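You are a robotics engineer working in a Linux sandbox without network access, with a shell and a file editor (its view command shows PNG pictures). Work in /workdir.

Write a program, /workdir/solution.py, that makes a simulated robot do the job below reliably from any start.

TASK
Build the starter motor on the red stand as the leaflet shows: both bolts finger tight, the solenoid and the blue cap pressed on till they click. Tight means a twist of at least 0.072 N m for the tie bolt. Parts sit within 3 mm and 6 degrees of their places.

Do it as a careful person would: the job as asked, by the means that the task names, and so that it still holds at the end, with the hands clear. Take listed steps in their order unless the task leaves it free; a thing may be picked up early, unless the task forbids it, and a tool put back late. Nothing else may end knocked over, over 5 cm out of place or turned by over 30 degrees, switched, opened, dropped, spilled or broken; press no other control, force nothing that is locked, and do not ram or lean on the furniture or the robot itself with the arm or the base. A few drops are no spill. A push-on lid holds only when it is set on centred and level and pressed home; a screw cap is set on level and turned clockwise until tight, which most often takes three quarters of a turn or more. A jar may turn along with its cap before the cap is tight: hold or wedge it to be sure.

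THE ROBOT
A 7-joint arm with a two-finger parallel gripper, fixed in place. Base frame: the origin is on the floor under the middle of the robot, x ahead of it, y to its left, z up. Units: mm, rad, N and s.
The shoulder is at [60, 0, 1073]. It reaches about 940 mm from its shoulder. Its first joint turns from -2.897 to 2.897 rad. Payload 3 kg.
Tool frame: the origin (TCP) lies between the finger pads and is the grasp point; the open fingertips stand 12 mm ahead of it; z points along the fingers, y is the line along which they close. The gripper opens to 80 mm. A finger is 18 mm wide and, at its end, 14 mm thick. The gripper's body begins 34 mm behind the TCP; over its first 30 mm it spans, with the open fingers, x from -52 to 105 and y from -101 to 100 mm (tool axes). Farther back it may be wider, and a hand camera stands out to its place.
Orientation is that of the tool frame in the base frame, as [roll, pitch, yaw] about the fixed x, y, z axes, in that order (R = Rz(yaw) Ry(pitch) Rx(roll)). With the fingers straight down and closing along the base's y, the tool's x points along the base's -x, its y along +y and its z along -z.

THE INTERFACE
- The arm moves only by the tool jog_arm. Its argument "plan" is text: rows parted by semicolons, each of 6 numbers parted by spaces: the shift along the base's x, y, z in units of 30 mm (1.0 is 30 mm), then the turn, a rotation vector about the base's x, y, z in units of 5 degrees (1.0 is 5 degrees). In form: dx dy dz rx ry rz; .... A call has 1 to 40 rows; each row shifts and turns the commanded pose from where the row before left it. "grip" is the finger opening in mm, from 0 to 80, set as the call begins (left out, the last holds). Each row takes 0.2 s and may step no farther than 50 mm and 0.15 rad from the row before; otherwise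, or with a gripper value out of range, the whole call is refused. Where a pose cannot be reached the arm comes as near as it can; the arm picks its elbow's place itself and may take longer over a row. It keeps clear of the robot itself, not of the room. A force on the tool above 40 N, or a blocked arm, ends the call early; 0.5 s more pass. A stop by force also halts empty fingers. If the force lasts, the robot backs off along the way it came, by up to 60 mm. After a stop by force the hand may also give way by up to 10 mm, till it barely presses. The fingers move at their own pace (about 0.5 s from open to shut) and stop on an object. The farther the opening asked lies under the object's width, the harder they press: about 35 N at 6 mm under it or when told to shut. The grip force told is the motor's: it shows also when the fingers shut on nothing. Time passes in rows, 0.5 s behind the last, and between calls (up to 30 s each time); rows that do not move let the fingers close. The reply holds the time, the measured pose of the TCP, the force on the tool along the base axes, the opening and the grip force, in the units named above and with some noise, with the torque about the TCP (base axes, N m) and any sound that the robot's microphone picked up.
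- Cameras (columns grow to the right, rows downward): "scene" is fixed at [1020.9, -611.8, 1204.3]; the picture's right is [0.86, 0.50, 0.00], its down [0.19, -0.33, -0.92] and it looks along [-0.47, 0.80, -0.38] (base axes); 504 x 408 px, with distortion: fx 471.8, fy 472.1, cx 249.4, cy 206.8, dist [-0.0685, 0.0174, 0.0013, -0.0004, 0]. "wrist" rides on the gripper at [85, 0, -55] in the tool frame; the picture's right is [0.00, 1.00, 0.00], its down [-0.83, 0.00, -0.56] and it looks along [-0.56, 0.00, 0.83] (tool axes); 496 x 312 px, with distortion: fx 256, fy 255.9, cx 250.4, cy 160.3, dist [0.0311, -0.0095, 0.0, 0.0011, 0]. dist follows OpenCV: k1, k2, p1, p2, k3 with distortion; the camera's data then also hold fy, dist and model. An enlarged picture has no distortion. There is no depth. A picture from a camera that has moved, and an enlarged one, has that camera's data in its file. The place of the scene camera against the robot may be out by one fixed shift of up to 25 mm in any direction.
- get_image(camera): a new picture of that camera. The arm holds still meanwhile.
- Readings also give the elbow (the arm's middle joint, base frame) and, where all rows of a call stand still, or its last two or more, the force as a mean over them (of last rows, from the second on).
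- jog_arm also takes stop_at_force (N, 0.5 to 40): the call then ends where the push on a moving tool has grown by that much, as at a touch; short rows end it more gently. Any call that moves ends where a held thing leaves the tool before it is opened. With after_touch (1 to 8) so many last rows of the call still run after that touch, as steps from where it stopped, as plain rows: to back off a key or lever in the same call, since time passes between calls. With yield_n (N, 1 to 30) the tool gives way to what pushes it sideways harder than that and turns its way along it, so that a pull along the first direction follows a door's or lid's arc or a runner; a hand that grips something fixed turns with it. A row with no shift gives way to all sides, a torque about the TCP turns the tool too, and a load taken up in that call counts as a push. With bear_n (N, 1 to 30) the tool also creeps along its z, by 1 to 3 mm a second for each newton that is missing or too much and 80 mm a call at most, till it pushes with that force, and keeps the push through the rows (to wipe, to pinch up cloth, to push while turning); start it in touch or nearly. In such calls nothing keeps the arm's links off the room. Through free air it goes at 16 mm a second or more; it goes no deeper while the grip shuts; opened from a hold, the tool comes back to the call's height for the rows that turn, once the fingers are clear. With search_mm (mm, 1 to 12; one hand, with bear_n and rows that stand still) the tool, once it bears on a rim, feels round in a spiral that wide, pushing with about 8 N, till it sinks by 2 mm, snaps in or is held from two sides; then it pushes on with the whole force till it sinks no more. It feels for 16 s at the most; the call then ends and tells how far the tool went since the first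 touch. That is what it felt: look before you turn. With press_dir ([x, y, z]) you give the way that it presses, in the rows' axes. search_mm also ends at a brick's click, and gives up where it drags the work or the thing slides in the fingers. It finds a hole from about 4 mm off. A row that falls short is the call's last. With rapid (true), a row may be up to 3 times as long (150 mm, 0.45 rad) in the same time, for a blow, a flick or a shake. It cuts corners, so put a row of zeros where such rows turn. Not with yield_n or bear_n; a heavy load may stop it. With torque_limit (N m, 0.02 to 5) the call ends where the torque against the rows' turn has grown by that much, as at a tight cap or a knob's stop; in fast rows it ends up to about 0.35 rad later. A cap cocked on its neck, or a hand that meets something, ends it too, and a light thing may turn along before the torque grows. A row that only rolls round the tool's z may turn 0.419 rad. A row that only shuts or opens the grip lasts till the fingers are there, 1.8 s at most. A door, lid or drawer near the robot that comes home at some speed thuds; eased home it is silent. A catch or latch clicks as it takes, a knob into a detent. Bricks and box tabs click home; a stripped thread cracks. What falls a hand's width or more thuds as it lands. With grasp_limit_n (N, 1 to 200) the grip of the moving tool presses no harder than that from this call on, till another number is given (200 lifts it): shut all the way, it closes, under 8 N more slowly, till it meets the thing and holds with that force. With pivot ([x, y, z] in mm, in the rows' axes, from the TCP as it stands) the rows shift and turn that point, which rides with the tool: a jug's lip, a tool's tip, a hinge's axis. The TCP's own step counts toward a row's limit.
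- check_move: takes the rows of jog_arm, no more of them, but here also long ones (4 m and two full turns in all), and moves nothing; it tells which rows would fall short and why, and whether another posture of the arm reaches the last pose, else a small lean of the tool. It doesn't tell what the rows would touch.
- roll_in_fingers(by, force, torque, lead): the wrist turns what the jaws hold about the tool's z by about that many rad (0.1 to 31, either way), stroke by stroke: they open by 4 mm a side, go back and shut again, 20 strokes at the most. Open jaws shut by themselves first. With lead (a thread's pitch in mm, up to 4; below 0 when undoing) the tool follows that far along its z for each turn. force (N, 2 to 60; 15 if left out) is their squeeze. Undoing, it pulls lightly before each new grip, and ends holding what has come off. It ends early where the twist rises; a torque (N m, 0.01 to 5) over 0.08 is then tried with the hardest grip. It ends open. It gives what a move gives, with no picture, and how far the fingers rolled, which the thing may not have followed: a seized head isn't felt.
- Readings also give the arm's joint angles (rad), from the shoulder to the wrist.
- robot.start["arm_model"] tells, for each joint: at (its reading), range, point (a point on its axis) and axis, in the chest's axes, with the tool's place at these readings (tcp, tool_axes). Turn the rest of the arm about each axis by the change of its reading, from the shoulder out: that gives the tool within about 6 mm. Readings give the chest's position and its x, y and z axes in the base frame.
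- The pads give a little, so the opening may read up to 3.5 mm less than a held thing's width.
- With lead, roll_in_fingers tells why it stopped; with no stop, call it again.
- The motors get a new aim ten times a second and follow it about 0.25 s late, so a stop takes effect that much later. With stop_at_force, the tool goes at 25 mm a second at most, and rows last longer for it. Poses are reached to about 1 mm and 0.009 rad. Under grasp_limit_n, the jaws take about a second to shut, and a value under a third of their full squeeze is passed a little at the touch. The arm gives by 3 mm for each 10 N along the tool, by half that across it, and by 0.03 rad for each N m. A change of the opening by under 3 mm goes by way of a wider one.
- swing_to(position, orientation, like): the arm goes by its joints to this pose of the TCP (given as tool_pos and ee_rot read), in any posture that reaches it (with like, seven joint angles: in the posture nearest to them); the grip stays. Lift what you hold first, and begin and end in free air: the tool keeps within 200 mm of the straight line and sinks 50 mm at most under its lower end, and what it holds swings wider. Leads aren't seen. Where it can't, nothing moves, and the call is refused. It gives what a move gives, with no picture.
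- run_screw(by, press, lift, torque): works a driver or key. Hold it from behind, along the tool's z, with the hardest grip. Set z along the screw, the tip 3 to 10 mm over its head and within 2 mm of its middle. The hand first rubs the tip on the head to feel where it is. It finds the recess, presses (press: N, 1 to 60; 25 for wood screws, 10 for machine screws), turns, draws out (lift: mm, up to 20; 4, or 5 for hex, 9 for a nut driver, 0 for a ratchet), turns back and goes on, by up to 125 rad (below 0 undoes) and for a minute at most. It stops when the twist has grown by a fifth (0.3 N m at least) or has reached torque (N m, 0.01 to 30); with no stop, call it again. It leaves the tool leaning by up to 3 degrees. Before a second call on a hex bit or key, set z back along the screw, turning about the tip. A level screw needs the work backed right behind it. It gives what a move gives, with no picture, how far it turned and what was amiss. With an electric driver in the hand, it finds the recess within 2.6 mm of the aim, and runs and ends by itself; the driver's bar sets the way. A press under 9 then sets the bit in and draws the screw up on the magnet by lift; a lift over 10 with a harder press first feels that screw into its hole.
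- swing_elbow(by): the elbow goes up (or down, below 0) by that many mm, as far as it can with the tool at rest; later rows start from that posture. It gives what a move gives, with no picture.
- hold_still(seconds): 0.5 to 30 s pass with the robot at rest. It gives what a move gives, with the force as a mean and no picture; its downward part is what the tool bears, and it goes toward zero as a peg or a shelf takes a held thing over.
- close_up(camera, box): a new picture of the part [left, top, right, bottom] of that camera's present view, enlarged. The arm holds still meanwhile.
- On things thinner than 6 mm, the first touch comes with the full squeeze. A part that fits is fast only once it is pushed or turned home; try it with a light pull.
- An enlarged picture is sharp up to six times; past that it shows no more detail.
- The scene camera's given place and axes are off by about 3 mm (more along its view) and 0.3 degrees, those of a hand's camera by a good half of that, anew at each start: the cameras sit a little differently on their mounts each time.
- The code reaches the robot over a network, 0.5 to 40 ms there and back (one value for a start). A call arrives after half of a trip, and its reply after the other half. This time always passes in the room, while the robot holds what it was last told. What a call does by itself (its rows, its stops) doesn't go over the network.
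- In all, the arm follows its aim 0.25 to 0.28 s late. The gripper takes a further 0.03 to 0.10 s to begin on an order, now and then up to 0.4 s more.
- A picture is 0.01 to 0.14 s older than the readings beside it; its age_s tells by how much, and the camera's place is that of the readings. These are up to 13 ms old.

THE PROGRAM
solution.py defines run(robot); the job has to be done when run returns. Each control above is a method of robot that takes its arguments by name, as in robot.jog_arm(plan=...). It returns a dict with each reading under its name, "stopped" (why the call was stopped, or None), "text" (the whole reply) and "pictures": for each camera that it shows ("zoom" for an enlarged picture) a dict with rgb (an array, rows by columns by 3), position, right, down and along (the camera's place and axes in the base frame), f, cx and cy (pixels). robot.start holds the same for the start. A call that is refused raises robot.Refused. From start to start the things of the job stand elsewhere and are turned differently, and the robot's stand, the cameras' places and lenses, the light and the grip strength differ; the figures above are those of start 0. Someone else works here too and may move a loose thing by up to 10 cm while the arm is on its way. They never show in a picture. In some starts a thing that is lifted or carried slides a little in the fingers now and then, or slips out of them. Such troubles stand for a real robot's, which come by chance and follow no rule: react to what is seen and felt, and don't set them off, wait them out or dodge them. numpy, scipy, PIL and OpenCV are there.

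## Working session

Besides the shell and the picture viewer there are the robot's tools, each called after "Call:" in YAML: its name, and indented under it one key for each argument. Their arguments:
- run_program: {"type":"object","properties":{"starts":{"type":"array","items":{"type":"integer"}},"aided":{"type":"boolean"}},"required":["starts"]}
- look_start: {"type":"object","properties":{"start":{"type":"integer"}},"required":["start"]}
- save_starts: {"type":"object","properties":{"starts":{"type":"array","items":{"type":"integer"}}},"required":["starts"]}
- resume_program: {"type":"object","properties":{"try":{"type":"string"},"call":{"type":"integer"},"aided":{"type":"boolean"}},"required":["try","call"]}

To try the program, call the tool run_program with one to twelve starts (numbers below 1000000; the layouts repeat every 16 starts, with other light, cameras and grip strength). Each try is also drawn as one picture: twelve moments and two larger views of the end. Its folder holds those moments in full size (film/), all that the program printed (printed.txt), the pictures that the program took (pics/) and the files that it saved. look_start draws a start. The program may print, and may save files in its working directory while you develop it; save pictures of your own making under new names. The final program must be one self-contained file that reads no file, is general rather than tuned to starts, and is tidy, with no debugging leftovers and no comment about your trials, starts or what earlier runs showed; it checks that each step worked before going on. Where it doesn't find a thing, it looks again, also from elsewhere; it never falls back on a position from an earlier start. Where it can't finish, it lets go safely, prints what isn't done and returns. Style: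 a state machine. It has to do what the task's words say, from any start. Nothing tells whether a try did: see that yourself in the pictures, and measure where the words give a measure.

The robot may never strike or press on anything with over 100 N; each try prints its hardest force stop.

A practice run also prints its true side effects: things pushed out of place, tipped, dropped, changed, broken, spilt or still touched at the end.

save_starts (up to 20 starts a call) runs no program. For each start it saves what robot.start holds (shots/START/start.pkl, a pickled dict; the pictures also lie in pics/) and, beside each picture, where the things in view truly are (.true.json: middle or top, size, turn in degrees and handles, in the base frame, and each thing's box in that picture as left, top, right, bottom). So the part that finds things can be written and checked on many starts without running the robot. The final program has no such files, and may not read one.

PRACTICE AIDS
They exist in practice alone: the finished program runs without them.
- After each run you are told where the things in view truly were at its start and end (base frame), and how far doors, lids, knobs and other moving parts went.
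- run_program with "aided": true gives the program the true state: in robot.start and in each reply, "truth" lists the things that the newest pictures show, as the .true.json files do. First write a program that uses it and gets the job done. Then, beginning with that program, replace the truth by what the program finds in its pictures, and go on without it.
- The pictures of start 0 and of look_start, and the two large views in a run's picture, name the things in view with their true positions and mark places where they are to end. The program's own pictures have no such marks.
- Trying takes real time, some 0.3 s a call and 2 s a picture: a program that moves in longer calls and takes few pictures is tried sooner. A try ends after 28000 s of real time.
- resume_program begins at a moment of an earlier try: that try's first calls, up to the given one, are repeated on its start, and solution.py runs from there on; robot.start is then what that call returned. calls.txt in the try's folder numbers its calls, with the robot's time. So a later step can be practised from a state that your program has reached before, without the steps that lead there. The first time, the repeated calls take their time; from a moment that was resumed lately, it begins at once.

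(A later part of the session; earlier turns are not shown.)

View /workdir/tmp/m.png

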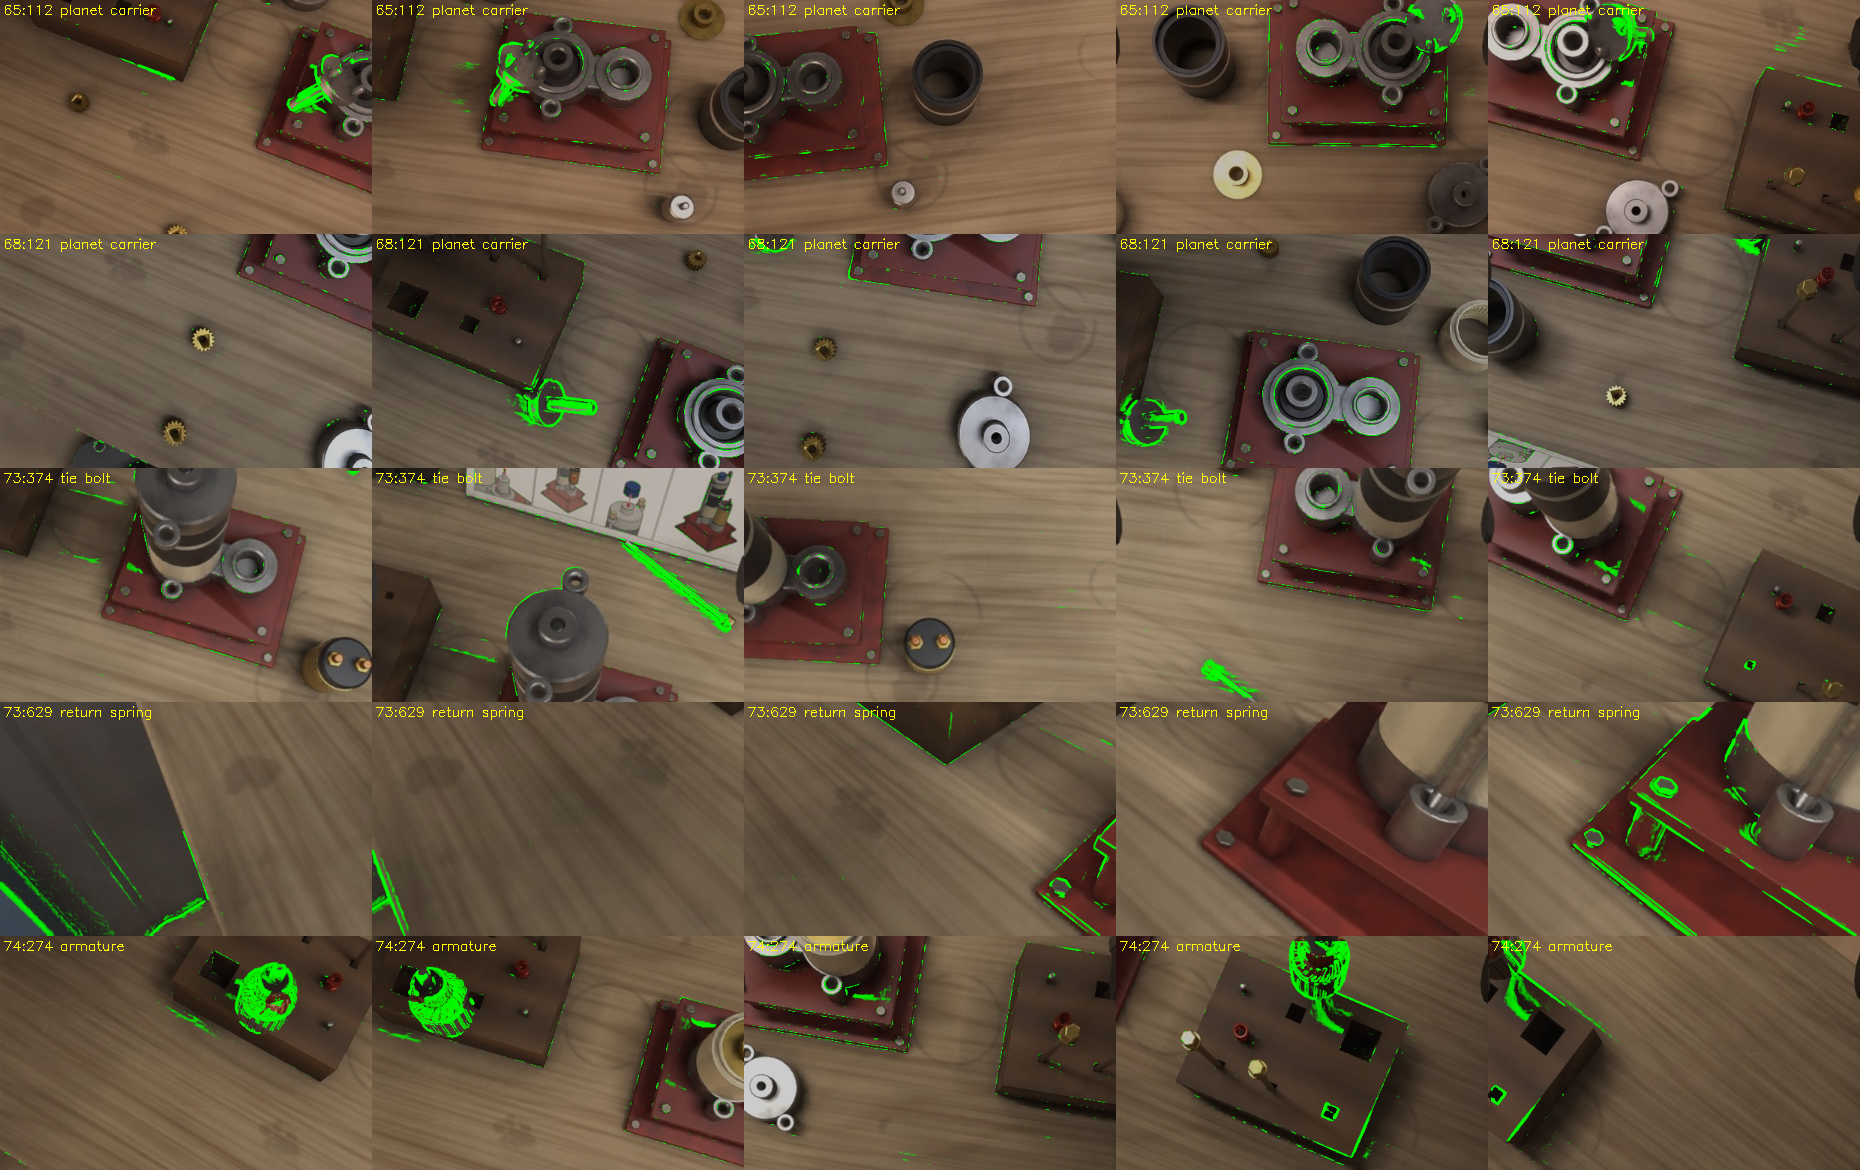

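```bash
cd /workdir && wc -l src/* && cat src/a_geometry.py src/b_parts.py
```

```text
   263 src/a_geometry.py
   224 src/b_parts.py
   430 src/c_vision.py
   211 src/d_arm.py
   226 src/e_bench.py
   308 src/f_plan.py
   553 src/g_job.py
  2215 total
"""Builds the starter motor on the red stand, as a state machine.

The parts are known by their shapes. Their outlines are fitted to the edges in the hand
camera's pictures: on the bench, in the fingers and once more on the motor.
Units are mm, N and s; angles are in degrees unless a name or comment says rad.
A pose is a 4 x 4 matrix in the base frame.
"""
import copy
import itertools
from collections import Counter
from dataclasses import dataclass, field, replace
from functools import cache, cached_property

import cv2
import numpy as np
from scipy import linalg, ndimage
from scipy.interpolate import interp1d
from scipy.spatial import ConvexHull
from scipy.spatial.transform import Rotation


# ---------------------------------------------------------------------------- geometry

def shift(x=0.0, y=0.0, z=0.0):
    pose = np.eye(4)
    pose[:3, 3] = x, y, z
    return pose


def turn(axis, degrees):
    i, j = {'x': (1, 2), 'y': (2, 0), 'z': (0, 1)}[axis]
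    cos, sin = np.cos(np.radians(degrees)), np.sin(np.radians(degrees))
    pose = np.eye(4)
    pose[i, i], pose[i, j], pose[j, i], pose[j, j] = cos, -sin, sin, cos
    return pose


def twist(six):
    """The pose given by a shift and a rotation vector (rad)."""
    pose = shift(*six[:3])
    pose[:3, :3] = Rotation.from_rotvec(six[3:]).as_matrix()
    return pose


inv = np.linalg.inv
norm = np.linalg.norm


def unit(vectors):
    return vectors / (norm(vectors, axis=-1, keepdims=True) + 1e-12)


def apply(pose, points):
    return np.asarray(points, float) @ pose[:3, :3].T + pose[:3, 3]


def yaw_of(pose):
    return np.degrees(np.arctan2(pose[1, 0], pose[0, 0]))


def lean_of(pose):
    return np.degrees(np.arccos(np.clip(pose[2, 2], -1, 1)))


def wrap(degrees, period=360):
    return (degrees + period / 2) % period - period / 2


def rotation_between(start, end):
    return Rotation.from_matrix(end[:3, :3] @ start[:3, :3].T).as_rotvec()


def line_points(start, end, gap):
    """Points along a line, each followed by the line's direction."""
    start, end = np.asarray(start, float), np.asarray(end, float)
    length = norm(end - start)
    count = max(1, round(length / gap))
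    points = start + (end - start) * ((np.arange(count) + 0.5) / count)[:, None]
    return np.hstack([points, np.tile((end - start) / length, (count, 1))])


def circle(radius, z):
    a = np.arange(16) * np.pi / 8
    return np.c_[radius * np.cos(a), radius * np.sin(a), z + 0 * a]


FAR = 350   # from here on, the camera does not show teeth and coils


class Lathe:
    """A solid of revolution about an upright axis, given by its (radius, height) section."""
    CELL = 0.1

    def __init__(self, *section, at=(0, 0)):
        self.section, self.at = np.array(section, float), np.array(at, float)
        self.radius, self.top = self.section.max(0)
        self.foot = self.section[:, 1].min()

    @cached_property
    def filled(self):
        corners = np.round((self.section - (0, self.foot)) / self.CELL).astype(np.int32) + (0, 1)
        cells = np.zeros(corners.max(0)[::-1] + 2, np.uint8)
        return cv2.erode(cv2.fillPoly(cells, [corners], 1), np.ones((3, 3))) > 0

    def contains(self, points):
        rows = (points[..., 2] - self.foot) / self.CELL + 1.5
        columns = np.hypot(points[..., 0] - self.at[0], points[..., 1] - self.at[1]) / self.CELL
        height, width = self.filled.shape
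        return self.filled[np.clip(rows, 0, height - 1).astype(int),
                           np.minimum(columns + 0.5, width - 1).astype(int)]

    @cached_property
    def shoulders(self):
        """The corners of the section that no other corner both overtops and outreaches."""
        return np.array([corner for corner in self.section if (self.section >= corner).all(1).sum() == 1])

    def distance(self, points):
        """The distance from the solid, with its hollows filled."""
        radii, heights = norm(points[..., :2] - self.at, axis=-1), points[..., 2]
        outside = np.min([np.maximum(radii - r, heights - z) for r, z in self.shoulders], 0)
        return np.maximum(outside, self.foot - heights)

    def profile(self):
        """Points (radius, height) that bound the solid."""
        return np.vstack([self.section, self.shoulders])

    def hulls(self):
        """Sets of points whose convex hulls make up the solid."""
        return [np.vstack([circle(r, self.foot), circle(r, z)]) + (*self.at, 0) for r, z in self.shoulders]

    def edges(self, eye, gap):
        found = []
        bearing = np.arctan2(*(eye[:2] - self.at)[::-1])
        distance = norm(eye[:2] - self.at)
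        for (r, z), (next_r, next_z) in zip(self.section, np.roll(self.section, -1, 0)):
            if r == 0:
                continue
            a = np.linspace(0, 2 * np.pi, max(16, round(2 * np.pi * r / gap)), endpoint=False)
            cos, sin, zero = np.cos(a), np.sin(a), 0 * a
            found.append(np.c_[r * cos, r * sin, z + zero, -sin, cos, zero])
            if r == next_r and distance > r:
                for side in (-1, 1):
                    a = bearing + side * np.arccos(r / distance)
                    x, y = r * np.cos(a), r * np.sin(a)
                    found.append(line_points((x, y, z), (x, y, next_z), gap))
        return np.vstack(found) + (*self.at, 0, 0, 0, 0)


class Cog(Lathe):
    """A spur gear with a bore."""

    def __init__(self, teeth, bore, root, tip, height):
        super().__init__((bore, 0), (root + 0.1, 0), (root + 0.1, height), (bore, height))
        self.radius, self.bore, self.blank = tip, rod(bore, 0, height), rod(tip - 0.4, 0, height)
        self.shoulders = np.array([(tip, height), (tip, 0)])
        a = (np.arange(teeth)[:, None] + (-0.35, -0.12, 0.12, 0.35)).ravel() * 2 * np.pi / teeth
        self.corners = np.c_[np.cos(a), np.sin(a)] * np.tile((root, tip, tip, root), teeth)[:, None]

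    def edges(self, eye, gap):
        found = [self.bore.edges(eye, gap)]
        if norm(eye) > FAR:
            return np.vstack([*found, self.blank.edges(eye, gap)])
        for a, b in zip(self.corners, np.roll(self.corners, -1, 0)):
            found += [line_points((*a, z), (*b, z), gap) for z in (self.foot, self.top)]
            if a @ eye[:2] > 0.86 * self.radius * norm(eye[:2]):
                found.append(line_points((*a, self.foot), (*a, self.top), gap))
        return np.vstack(found)


class Coil(Lathe):
    """A right-handed helical spring."""

    def __init__(self, radius, wire, turns, height):
        super().__init__((radius - wire, 0), (radius + wire, 0), (radius + wire, height), (radius - wire, height))
        self.middle, self.wire, self.turns = radius, wire, turns
        self.lead = (height - 2 * wire) / (2 * np.pi * turns)   # per rad

    def contains(self, points):
        x, y, z = np.moveaxis(points, -1, 0)
        above = wrap(z - self.wire - self.lead * np.arctan2(y, x), 2 * np.pi * self.lead)
        return (np.hypot(np.hypot(x, y) - self.middle, above) < self.wire - 0.05) & (0 < z) & (z < self.top)

    def edges(self, eye, gap):
        if norm(eye) > FAR:
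            return super().edges(eye, gap)
        a = np.arange(0, 2 * np.pi * self.turns, gap / self.middle)
        points = np.c_[self.middle * np.cos(a), self.middle * np.sin(a), self.wire + self.lead * a]
        along = unit(np.c_[-points[:, 1], points[:, 0], self.lead + 0 * a])
        aside = self.wire * unit(np.cross(along, eye - points))
        return np.vstack([np.c_[points + side * aside, along] for side in (-1, 1)])


class Prism:
    """An upright solid on a convex polygon whose corners run anticlockwise."""
    at = np.zeros(2)

    def __init__(self, corners, foot, top):
        self.corners, self.foot, self.top = np.array(corners, float), foot, top
        sides = np.roll(self.corners, -1, 0) - self.corners
        self.normals = sides[:, ::-1] * (1, -1) / norm(sides, axis=1)[:, None]
        self.offsets = (self.normals * self.corners).sum(1)

    def profile(self):
        return np.array([(norm(self.corners, axis=1).max(), z) for z in (self.foot, self.top)])

    def contains(self, points):
        return self.distance(points) < -0.1

    def distance(self, points):
        beside = (points[..., :2] @ self.normals.T - self.offsets).max(-1)
        return np.maximum(beside, np.maximum(self.foot - points[..., 2], points[..., 2] - self.top))

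    def hulls(self):
        return [np.array([(*corner, z) for corner in self.corners for z in (self.foot, self.top)])]

    def edges(self, eye, gap):
        found = []
        for a, b in zip(self.corners, np.roll(self.corners, -1, 0)):
            found += [line_points((*a, z), (*b, z), gap) for z in (self.foot, self.top)]
            found.append(line_points((*a, self.foot), (*a, self.top), gap))
        return np.vstack(found)


def box(x0, x1, y0, y1, foot, top, yaw=0):
    corners = np.array([(x0, y0), (x1, y0), (x1, y1), (x0, y1)])
    return Prism(corners @ turn('z', yaw)[:2, :2].T, foot, top)


def hexagon(across_flats, foot, top, at=(0, 0), yaw=0):
    a = np.radians(yaw + np.arange(0, 360, 60))
    return Prism(np.c_[np.cos(a), np.sin(a)] * across_flats / np.sqrt(3) + at, foot, top)


def rod(radius, foot, top, at=(0, 0)):
    return Lathe((0, foot), (radius, foot), (radius, top), (0, top), at=at)


RAY_STEPS = np.r_[0.4, 0.8, np.arange(1.5, 30, 1.0), np.arange(30, 130, 2.5)]


def hidden(solids, points, eye):
    """Which of the points the solids hide from the eye (all in one frame)."""
    rays = (eye - points) / norm(eye - points, axis=1)[:, None]
    samples = points[:, None] + rays[:, None] * RAY_STEPS[:, None]
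    result = np.zeros(len(points), bool)
    for solid in solids:
        level = (solid.foot < samples[..., 2]) & (samples[..., 2] < solid.top) & ~result[:, None]
        result[np.nonzero(level)[0][solid.contains(samples[level])]] = True
    return result


def outline(solids, eye, gap, screens=()):
    """The points of the solids' edges that the eye sees, and the edges' directions there.

    screens lists other things that may hide them, as (solids, pose in the solids' frame).
    """
    edges = np.vstack([solid.edges(eye, gap) for solid in solids])
    for others, pose in ((solids, np.eye(4)), *screens):
        back = inv(pose)
        edges = edges[~hidden(others, apply(back, edges[:, :3]), apply(back, eye))]
    return edges[:, :3], edges[:, 3:]


# ---------------------------------------------------------------------------- the things

BENCH_HEIGHT = 740      # nominal; the stand's fit gives the true height
SOLENOID_X = 56
LUG_Y = 37
BOLT_PITCH = 1.0
LEAFLET_SLOPE = 2.0
TOOLBOX_HEIGHT = 175
TOOLBOX_LATCHES = 8     # they stand out this far
PINS = [tuple(apply(turn('z', a), (14.3, 0, 0))[:2]) for a in (90, 210, 330)]

# The stand's frame: on the bench under the motor's axis, x towards the solenoid.
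STAND = [
    Lathe((19.4, 50), (31, 50), (31, 72), (26, 72), (26, 75.8), (24.8, 77), (21.5, 77), (19.4, 74.9)),
    Lathe((11.4, 54.4), (23, 54.4), (23, 72), (15, 72), (15, 75.9), (14, 77), (12.6, 77), (11.4, 75.7),
          at=(SOLENOID_X, 0)),
    *[Lathe((3.3, 50), (8.2, 50), (8.2, 72), (5.6, 72), (3.3, 69.7), at=(0, y)) for y in (-LUG_Y, LUG_Y)],
    box(-48.3, 91, -54.2, 54.2, 44, 49.8)]
STAND_FOOT = box(-63.2, 106, -68, 68, 0, 6)

# The wooden block's frame: on the bench under the armature's hole.
BOLT_HOLES = (54, 102)
SPARE_HOLE = (0, -66)
BLOCK = [box(-38, 131.8, -96, 27, 0, 52), box(-13.8, 13.8, -80, -52.4, 51.9, 52.1),
         box(53, 67, -73, -59, 51.9, 52.1), rod(3, 52, 64, (102, -66))]

STEEL, BRASS, CREAM = (-0.1, -0.12), (-0.02, 0.24), (-0.04, 0.01)
COPPER, RED, BLUE = (0.16, 0.04), (0.5, -0.05), (-0.48, -0.6)


@dataclass
class Band:
    """A stretch of a part that the fingers can grip."""
    width: float
    low: float
    high: float
    drop: float = 0         # held here, the part has to be let go this far above its place


@dataclass(eq=False)
class Kind:
    """A kind of part. Its frame lies on its axis, at its foot."""
    name: str
    solids: list
    bands: list             # the first is for a standing part
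    hue: tuple              # against that of the bench
    entry: float            # this far above its place it begins to engage
    period: float = 0       # it looks the same again after this turn; 0 if it is round
    notch: float = 3        # a turn that just shows
    reversible: bool = False    # it looks the same upside down
    keyed: bool = False     # the leaflet shows how it is to be turned
    flats: tuple = ()       # directions along which the fingers must close
    marks: tuple = ()       # circles (radius, height) by which it is told from afar
    rests_at: float = 0     # the height of its foot while it waits in the wooden block

    @property
    def height(self):
        return max(solid.top for solid in self.solids)

    @cached_property
    def profile(self):
        """Points (radius, height) that bound the part as it spins."""
        return np.vstack([solid.profile() + (norm(solid.at), 0) for solid in self.solids])

    @property
    def radius(self):
        return self.profile[:, 0].max()

    @property
    def yaws(self):
        return np.arange(0, self.period or 1, self.notch)

    @property
    def spin(self):
        """How far (rad) a fit may turn it about its axis."""
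        return np.radians(self.notch) * bool(self.period)

    @cached_property
    def rests(self):
        """The poses in which it can come to rest on a level floor, with its middle over the origin."""
        grid = np.mgrid[-30:31, -30:31, 0.5:self.height].reshape(3, -1).T
        centre = grid[np.any([solid.contains(grid) for solid in self.solids], 0)].mean(0)
        # Pins prop it up in pairs, along a line that lies half as far out as they do.
        side = np.vstack([solid.profile() + (norm(solid.at) / 2, 0) for solid in self.solids])
        hull, found = ConvexHull(np.vstack([side, side * (-1, 1)])), []
        for ends, (outward, upward, offset) in zip(hull.points[hull.simplices], hull.equations):
            pose = shift(z=-offset) @ turn('y', np.degrees(np.arctan2(outward, -upward)))
            pose[0, 3] = -pose[0, 2] * self.height / 2
            first, last = sorted(apply(pose, np.insert(ends, 1, 0, axis=1))[:, 0])
            if outward > -1e-6 and first < apply(pose, centre)[0] < last and last - first > 0.15 * self.height:
                found.append(pose)
        return [pose for pose in found if not self.reversible or lean_of(pose) < 170]


PINION = Kind(
    'pinion drive',
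    [Lathe((0, 18), (18.9, 18), (18.9, 35.8), (17.4, 37.4), (12, 37.4), (12, 59.9), (7.8, 59.9),
           (6.4, 58.3), (6.4, 20), (0, 20)), rod(12, 0, 18.1)],
    bands=[Band(24, 48.5, 60), Band(38, 16, 30)], hue=STEEL, entry=47, marks=((12, 60), (7.2, 59), (18.9, 35)))
CARRIER = Kind(
    'planet carrier',
    [Lathe((0, 0), (5.1, 0), (6, 1.1), (6, 46.1), (20.9, 46.1), (20.9, 53.3), (20.2, 54), (0, 54)),
     *[Lathe((0, 54), (3, 54), (3, 63.8), (1.9, 64.9), (0, 64.9), at=pin) for pin in PINS]],
    bands=[Band(42, 41.5, 53.3), Band(12, 12, 40)], hue=STEEL, entry=47, period=120, keyed=True, marks=((20.9, 53),))
PLANET = Kind(
    'planet gear', [Cog(16, 3.3, 7.85, 9.3, 12)],
    bands=[Band(18.5, 2, 12)], hue=BRASS, entry=11, period=22.5, reversible=True,
    marks=((8.6, 12), (8.8, 2), (3.3, 12)))
RING = Kind(
    'ring gear',
    [Lathe((23.8, 0), (30, 0), (30, 39.8), (25.8, 39.8), (25.8, 43.4), (24.9, 44.9), (23.8, 44.9))],
    bands=[Band(60, 22, 40)], hue=CREAM, entry=38, marks=((30, 40), (23.8, 45), (25.8, 41)))
DISC = Kind(
    'bearing disc',
    [Lathe((5.6, 0), (23.3, 0), (23.3, 2), (11, 2), (11, 13), (6.9, 13), (5.6, 11.5))],
    bands=[Band(22, 7.8, 13)], hue=BRASS, entry=7, marks=((23.3, 2), (11, 13), (6.2, 12)))
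ARMATURE = Kind(
    'armature',
    [Lathe((0, 30.3), (20.9, 30.3), (20.9, 66), (12, 75), (12, 92), (4, 92), (4, 108), (3, 109), (0, 109)),
     rod(5, 0, 30.4)],
    bands=[Band(24, 77.5, 92), Band(42, 38, 66)], hue=COPPER, entry=25, marks=((20.9, 66), (12, 92), (3.7, 108)), rests_at=27)
YOKE = Kind(
    'field yoke',
    [Lathe((21.9, 0), (29.9, 0), (29.9, 39.2), (29.9, 45.2), (29.9, 67.8), (27.3, 67.8), (26.3, 66.8),
           (26.3, 63), (21.9, 63))],
    bands=[Band(60, 54, 68), Band(60, 6, 44)], hue=STEEL, entry=62, marks=((29.9, 68), (26.6, 67), (21.9, 63)))
BRUSHES = Kind(
    'brush ring',
    [Lathe((12.55, 0.2), (25.85, 0.2), (25.85, 2.9), (12.55, 2.9)),
     *[box(14.5, 23.5, -5, 5, 3, 16, yaw) for yaw in (45, 135, 225, 315)]],
    bands=[Band(47, 6.5, 16)], hue=COPPER, entry=16, period=90, keyed=True, flats=(45, 135), marks=((25.9, 2), (12.5, 3)))
BRACKET = Kind(
    'rear bracket',
    [Lathe((4.25, 0), (30, 0), (30, 16.3), (28.5, 18), (11, 18), (11, 27.8), (10, 29), (4.25, 29)),
     *[Lathe((3.4, 11.4), (7.8, 11.4), (7.8, 17.7), (4.7, 17.7), (3.4, 16.4), at=(0, y))
       for y in (-LUG_Y, LUG_Y)]],
    bands=[Band(22, 19.3, 28)], hue=STEEL, entry=28, period=180, keyed=True, flats=tuple(np.arange(0, 180, 22.5)), marks=((30, 16), (10.7, 28), (4.3, 29)))
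BOLT = Kind(
    'tie bolt',
    [rod(6, 136, 137.1), hexagon(10, 137, 146, yaw=30), rod(2.45, 0, 136.2)],
    bands=[Band(10, 138, 146), Band(5, 110, 136, 21), Band(5, 60, 100, 75)], hue=BRASS, entry=137, period=60, flats=(0, 60, 120), marks=((6, 136), (5.3, 146)), rests_at=5)
BOLT_HEAD = replace(BOLT, name='bolt head', solids=BOLT.solids[:2])
CORE = Kind(
    'solenoid core',
    [Lathe((0, 0), (10.2, 0), (11, 0.8), (11, 7.5), (11, 10.4), (11, 42.5), (9.7, 44), (3, 44), (3, 54.7),
           (1.9, 56), (0, 56))],
    bands=[Band(22, 26, 42.5), Band(22, -4, 20)], hue=STEEL, entry=23, marks=((10.8, 43), (3, 55), (11, 1)))
SPRING = Kind(
    'return spring', [Coil(5.05, 0.65, 6, 20)],
    bands=[Band(12, 2, 20)], hue=RED, entry=12, period=360, notch=20, reversible=True,
    marks=((5.8, 20), (5.8, 10), (5.8, 1)), rests_at=52)
CAN = Kind(
    'solenoid can',
    [Lathe((0, 0), (21.9, 0), (21.9, 56.2), (20.8, 56.7), (20.8, 66), (20.3, 67), (0, 67)),
     *[solid for y in (-11, 11) for solid in (rod(3.3, 71, 82, (0, y)), hexagon(11, 67, 71, (0, y), 90))]],
    bands=[Band(44, 37, 56), Band(44, 0, 26)], hue=STEEL, entry=48, period=180, keyed=True, flats=tuple(range(0, 180, 18)), marks=((20.8, 67), (21.9, 56), (21.9, 0)))
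CAP = Kind(
    'blue cap', [Lathe((0, 0), (13.4, 0), (13.4, 12.8), (12.5, 14), (0, 14))],
    bands=[Band(27, 2, 13)], hue=BLUE, entry=11, marks=((13.2, 13.5),))
KINDS = (PINION, CARRIER, PLANET, RING, DISC, ARMATURE, YOKE, BRUSHES, BRACKET, BOLT, CORE, SPRING, CAN, CAP)


@dataclass(eq=False)
class Thing:
    kind: Kind
    pose: np.ndarray
    score: float = 0.0
    eye: np.ndarray = None                          # from where it was seen, if from one place only
    parked: int = 0                                 # how often it has been put down on the way
    balked: list = field(default_factory=list)      # poses in which the hand did not get to it

    @property
    def middle(self):
        return apply(self.pose, (0, 0, self.kind.height / 2))

    @property
    def neck(self):
        """The thing's frame, raised to where it is gripped."""
        return self.pose @ shift(z=self.kind.bands[0].low + 4)

    @property
    def stands(self):
        return lean_of(self.pose) < 8

    @property
    def uphill(self):
        """The direction, about its own axis, of the side that is uppermost."""
        return np.degrees(np.arctan2(self.pose[2, 1], self.pose[2, 0]))

    def skin(self):
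        """Points on the thing's outside, however it is turned about its axis."""
        rings = [circle(r, z) for r, z in self.kind.profile]
        return apply(self.pose, np.vstack([*rings, np.linspace(0, (0, 0, self.kind.height), 15)]))

    def hulls(self):
        return [apply(self.pose, hull) for solid in self.kind.solids for hull in solid.hulls()]

    @property
    def top(self):
        return self.skin()[:, 2].max()

    def bounds(self, margin):
        """Points around the thing, that far off it."""
        ends = self.kind.profile[:, 1].min() - margin / 2, self.kind.height + margin / 2
        return apply(self.pose, np.vstack([circle(self.kind.radius + margin, z) for z in ends]))


@dataclass
class Step:
    kind: Kind
    seat: tuple             # where the part's foot belongs, in the stand's frame
    fastening: str = ''
    proud: float = 0        # it rests this much higher before it is fastened


LEAFLET = [
    Step(PINION, (0, 0, 30)), Step(CARRIER, (0, 0, 44)), *[Step(PLANET, (*pin, 98)) for pin in PINS],
    Step(RING, (0, 0, 72)), Step(DISC, (0, 0, 110)), Step(ARMATURE, (0, 0, 98)), Step(YOKE, (0, 0, 112)),
    Step(BRUSHES, (0, 0, 175)), Step(BRACKET, (0, 0, 180)),
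    *[Step(BOLT, (0, y, 61.7), 'screw', 6) for y in (LUG_Y, -LUG_Y)],
    Step(CORE, (SOLENOID_X, 0, 54.4)), Step(SPRING, (SOLENOID_X, 0, 98.4)),
    Step(CAN, (SOLENOID_X, 0, 72), 'press'), Step(CAP, (0, 0, 199), 'press')]
```

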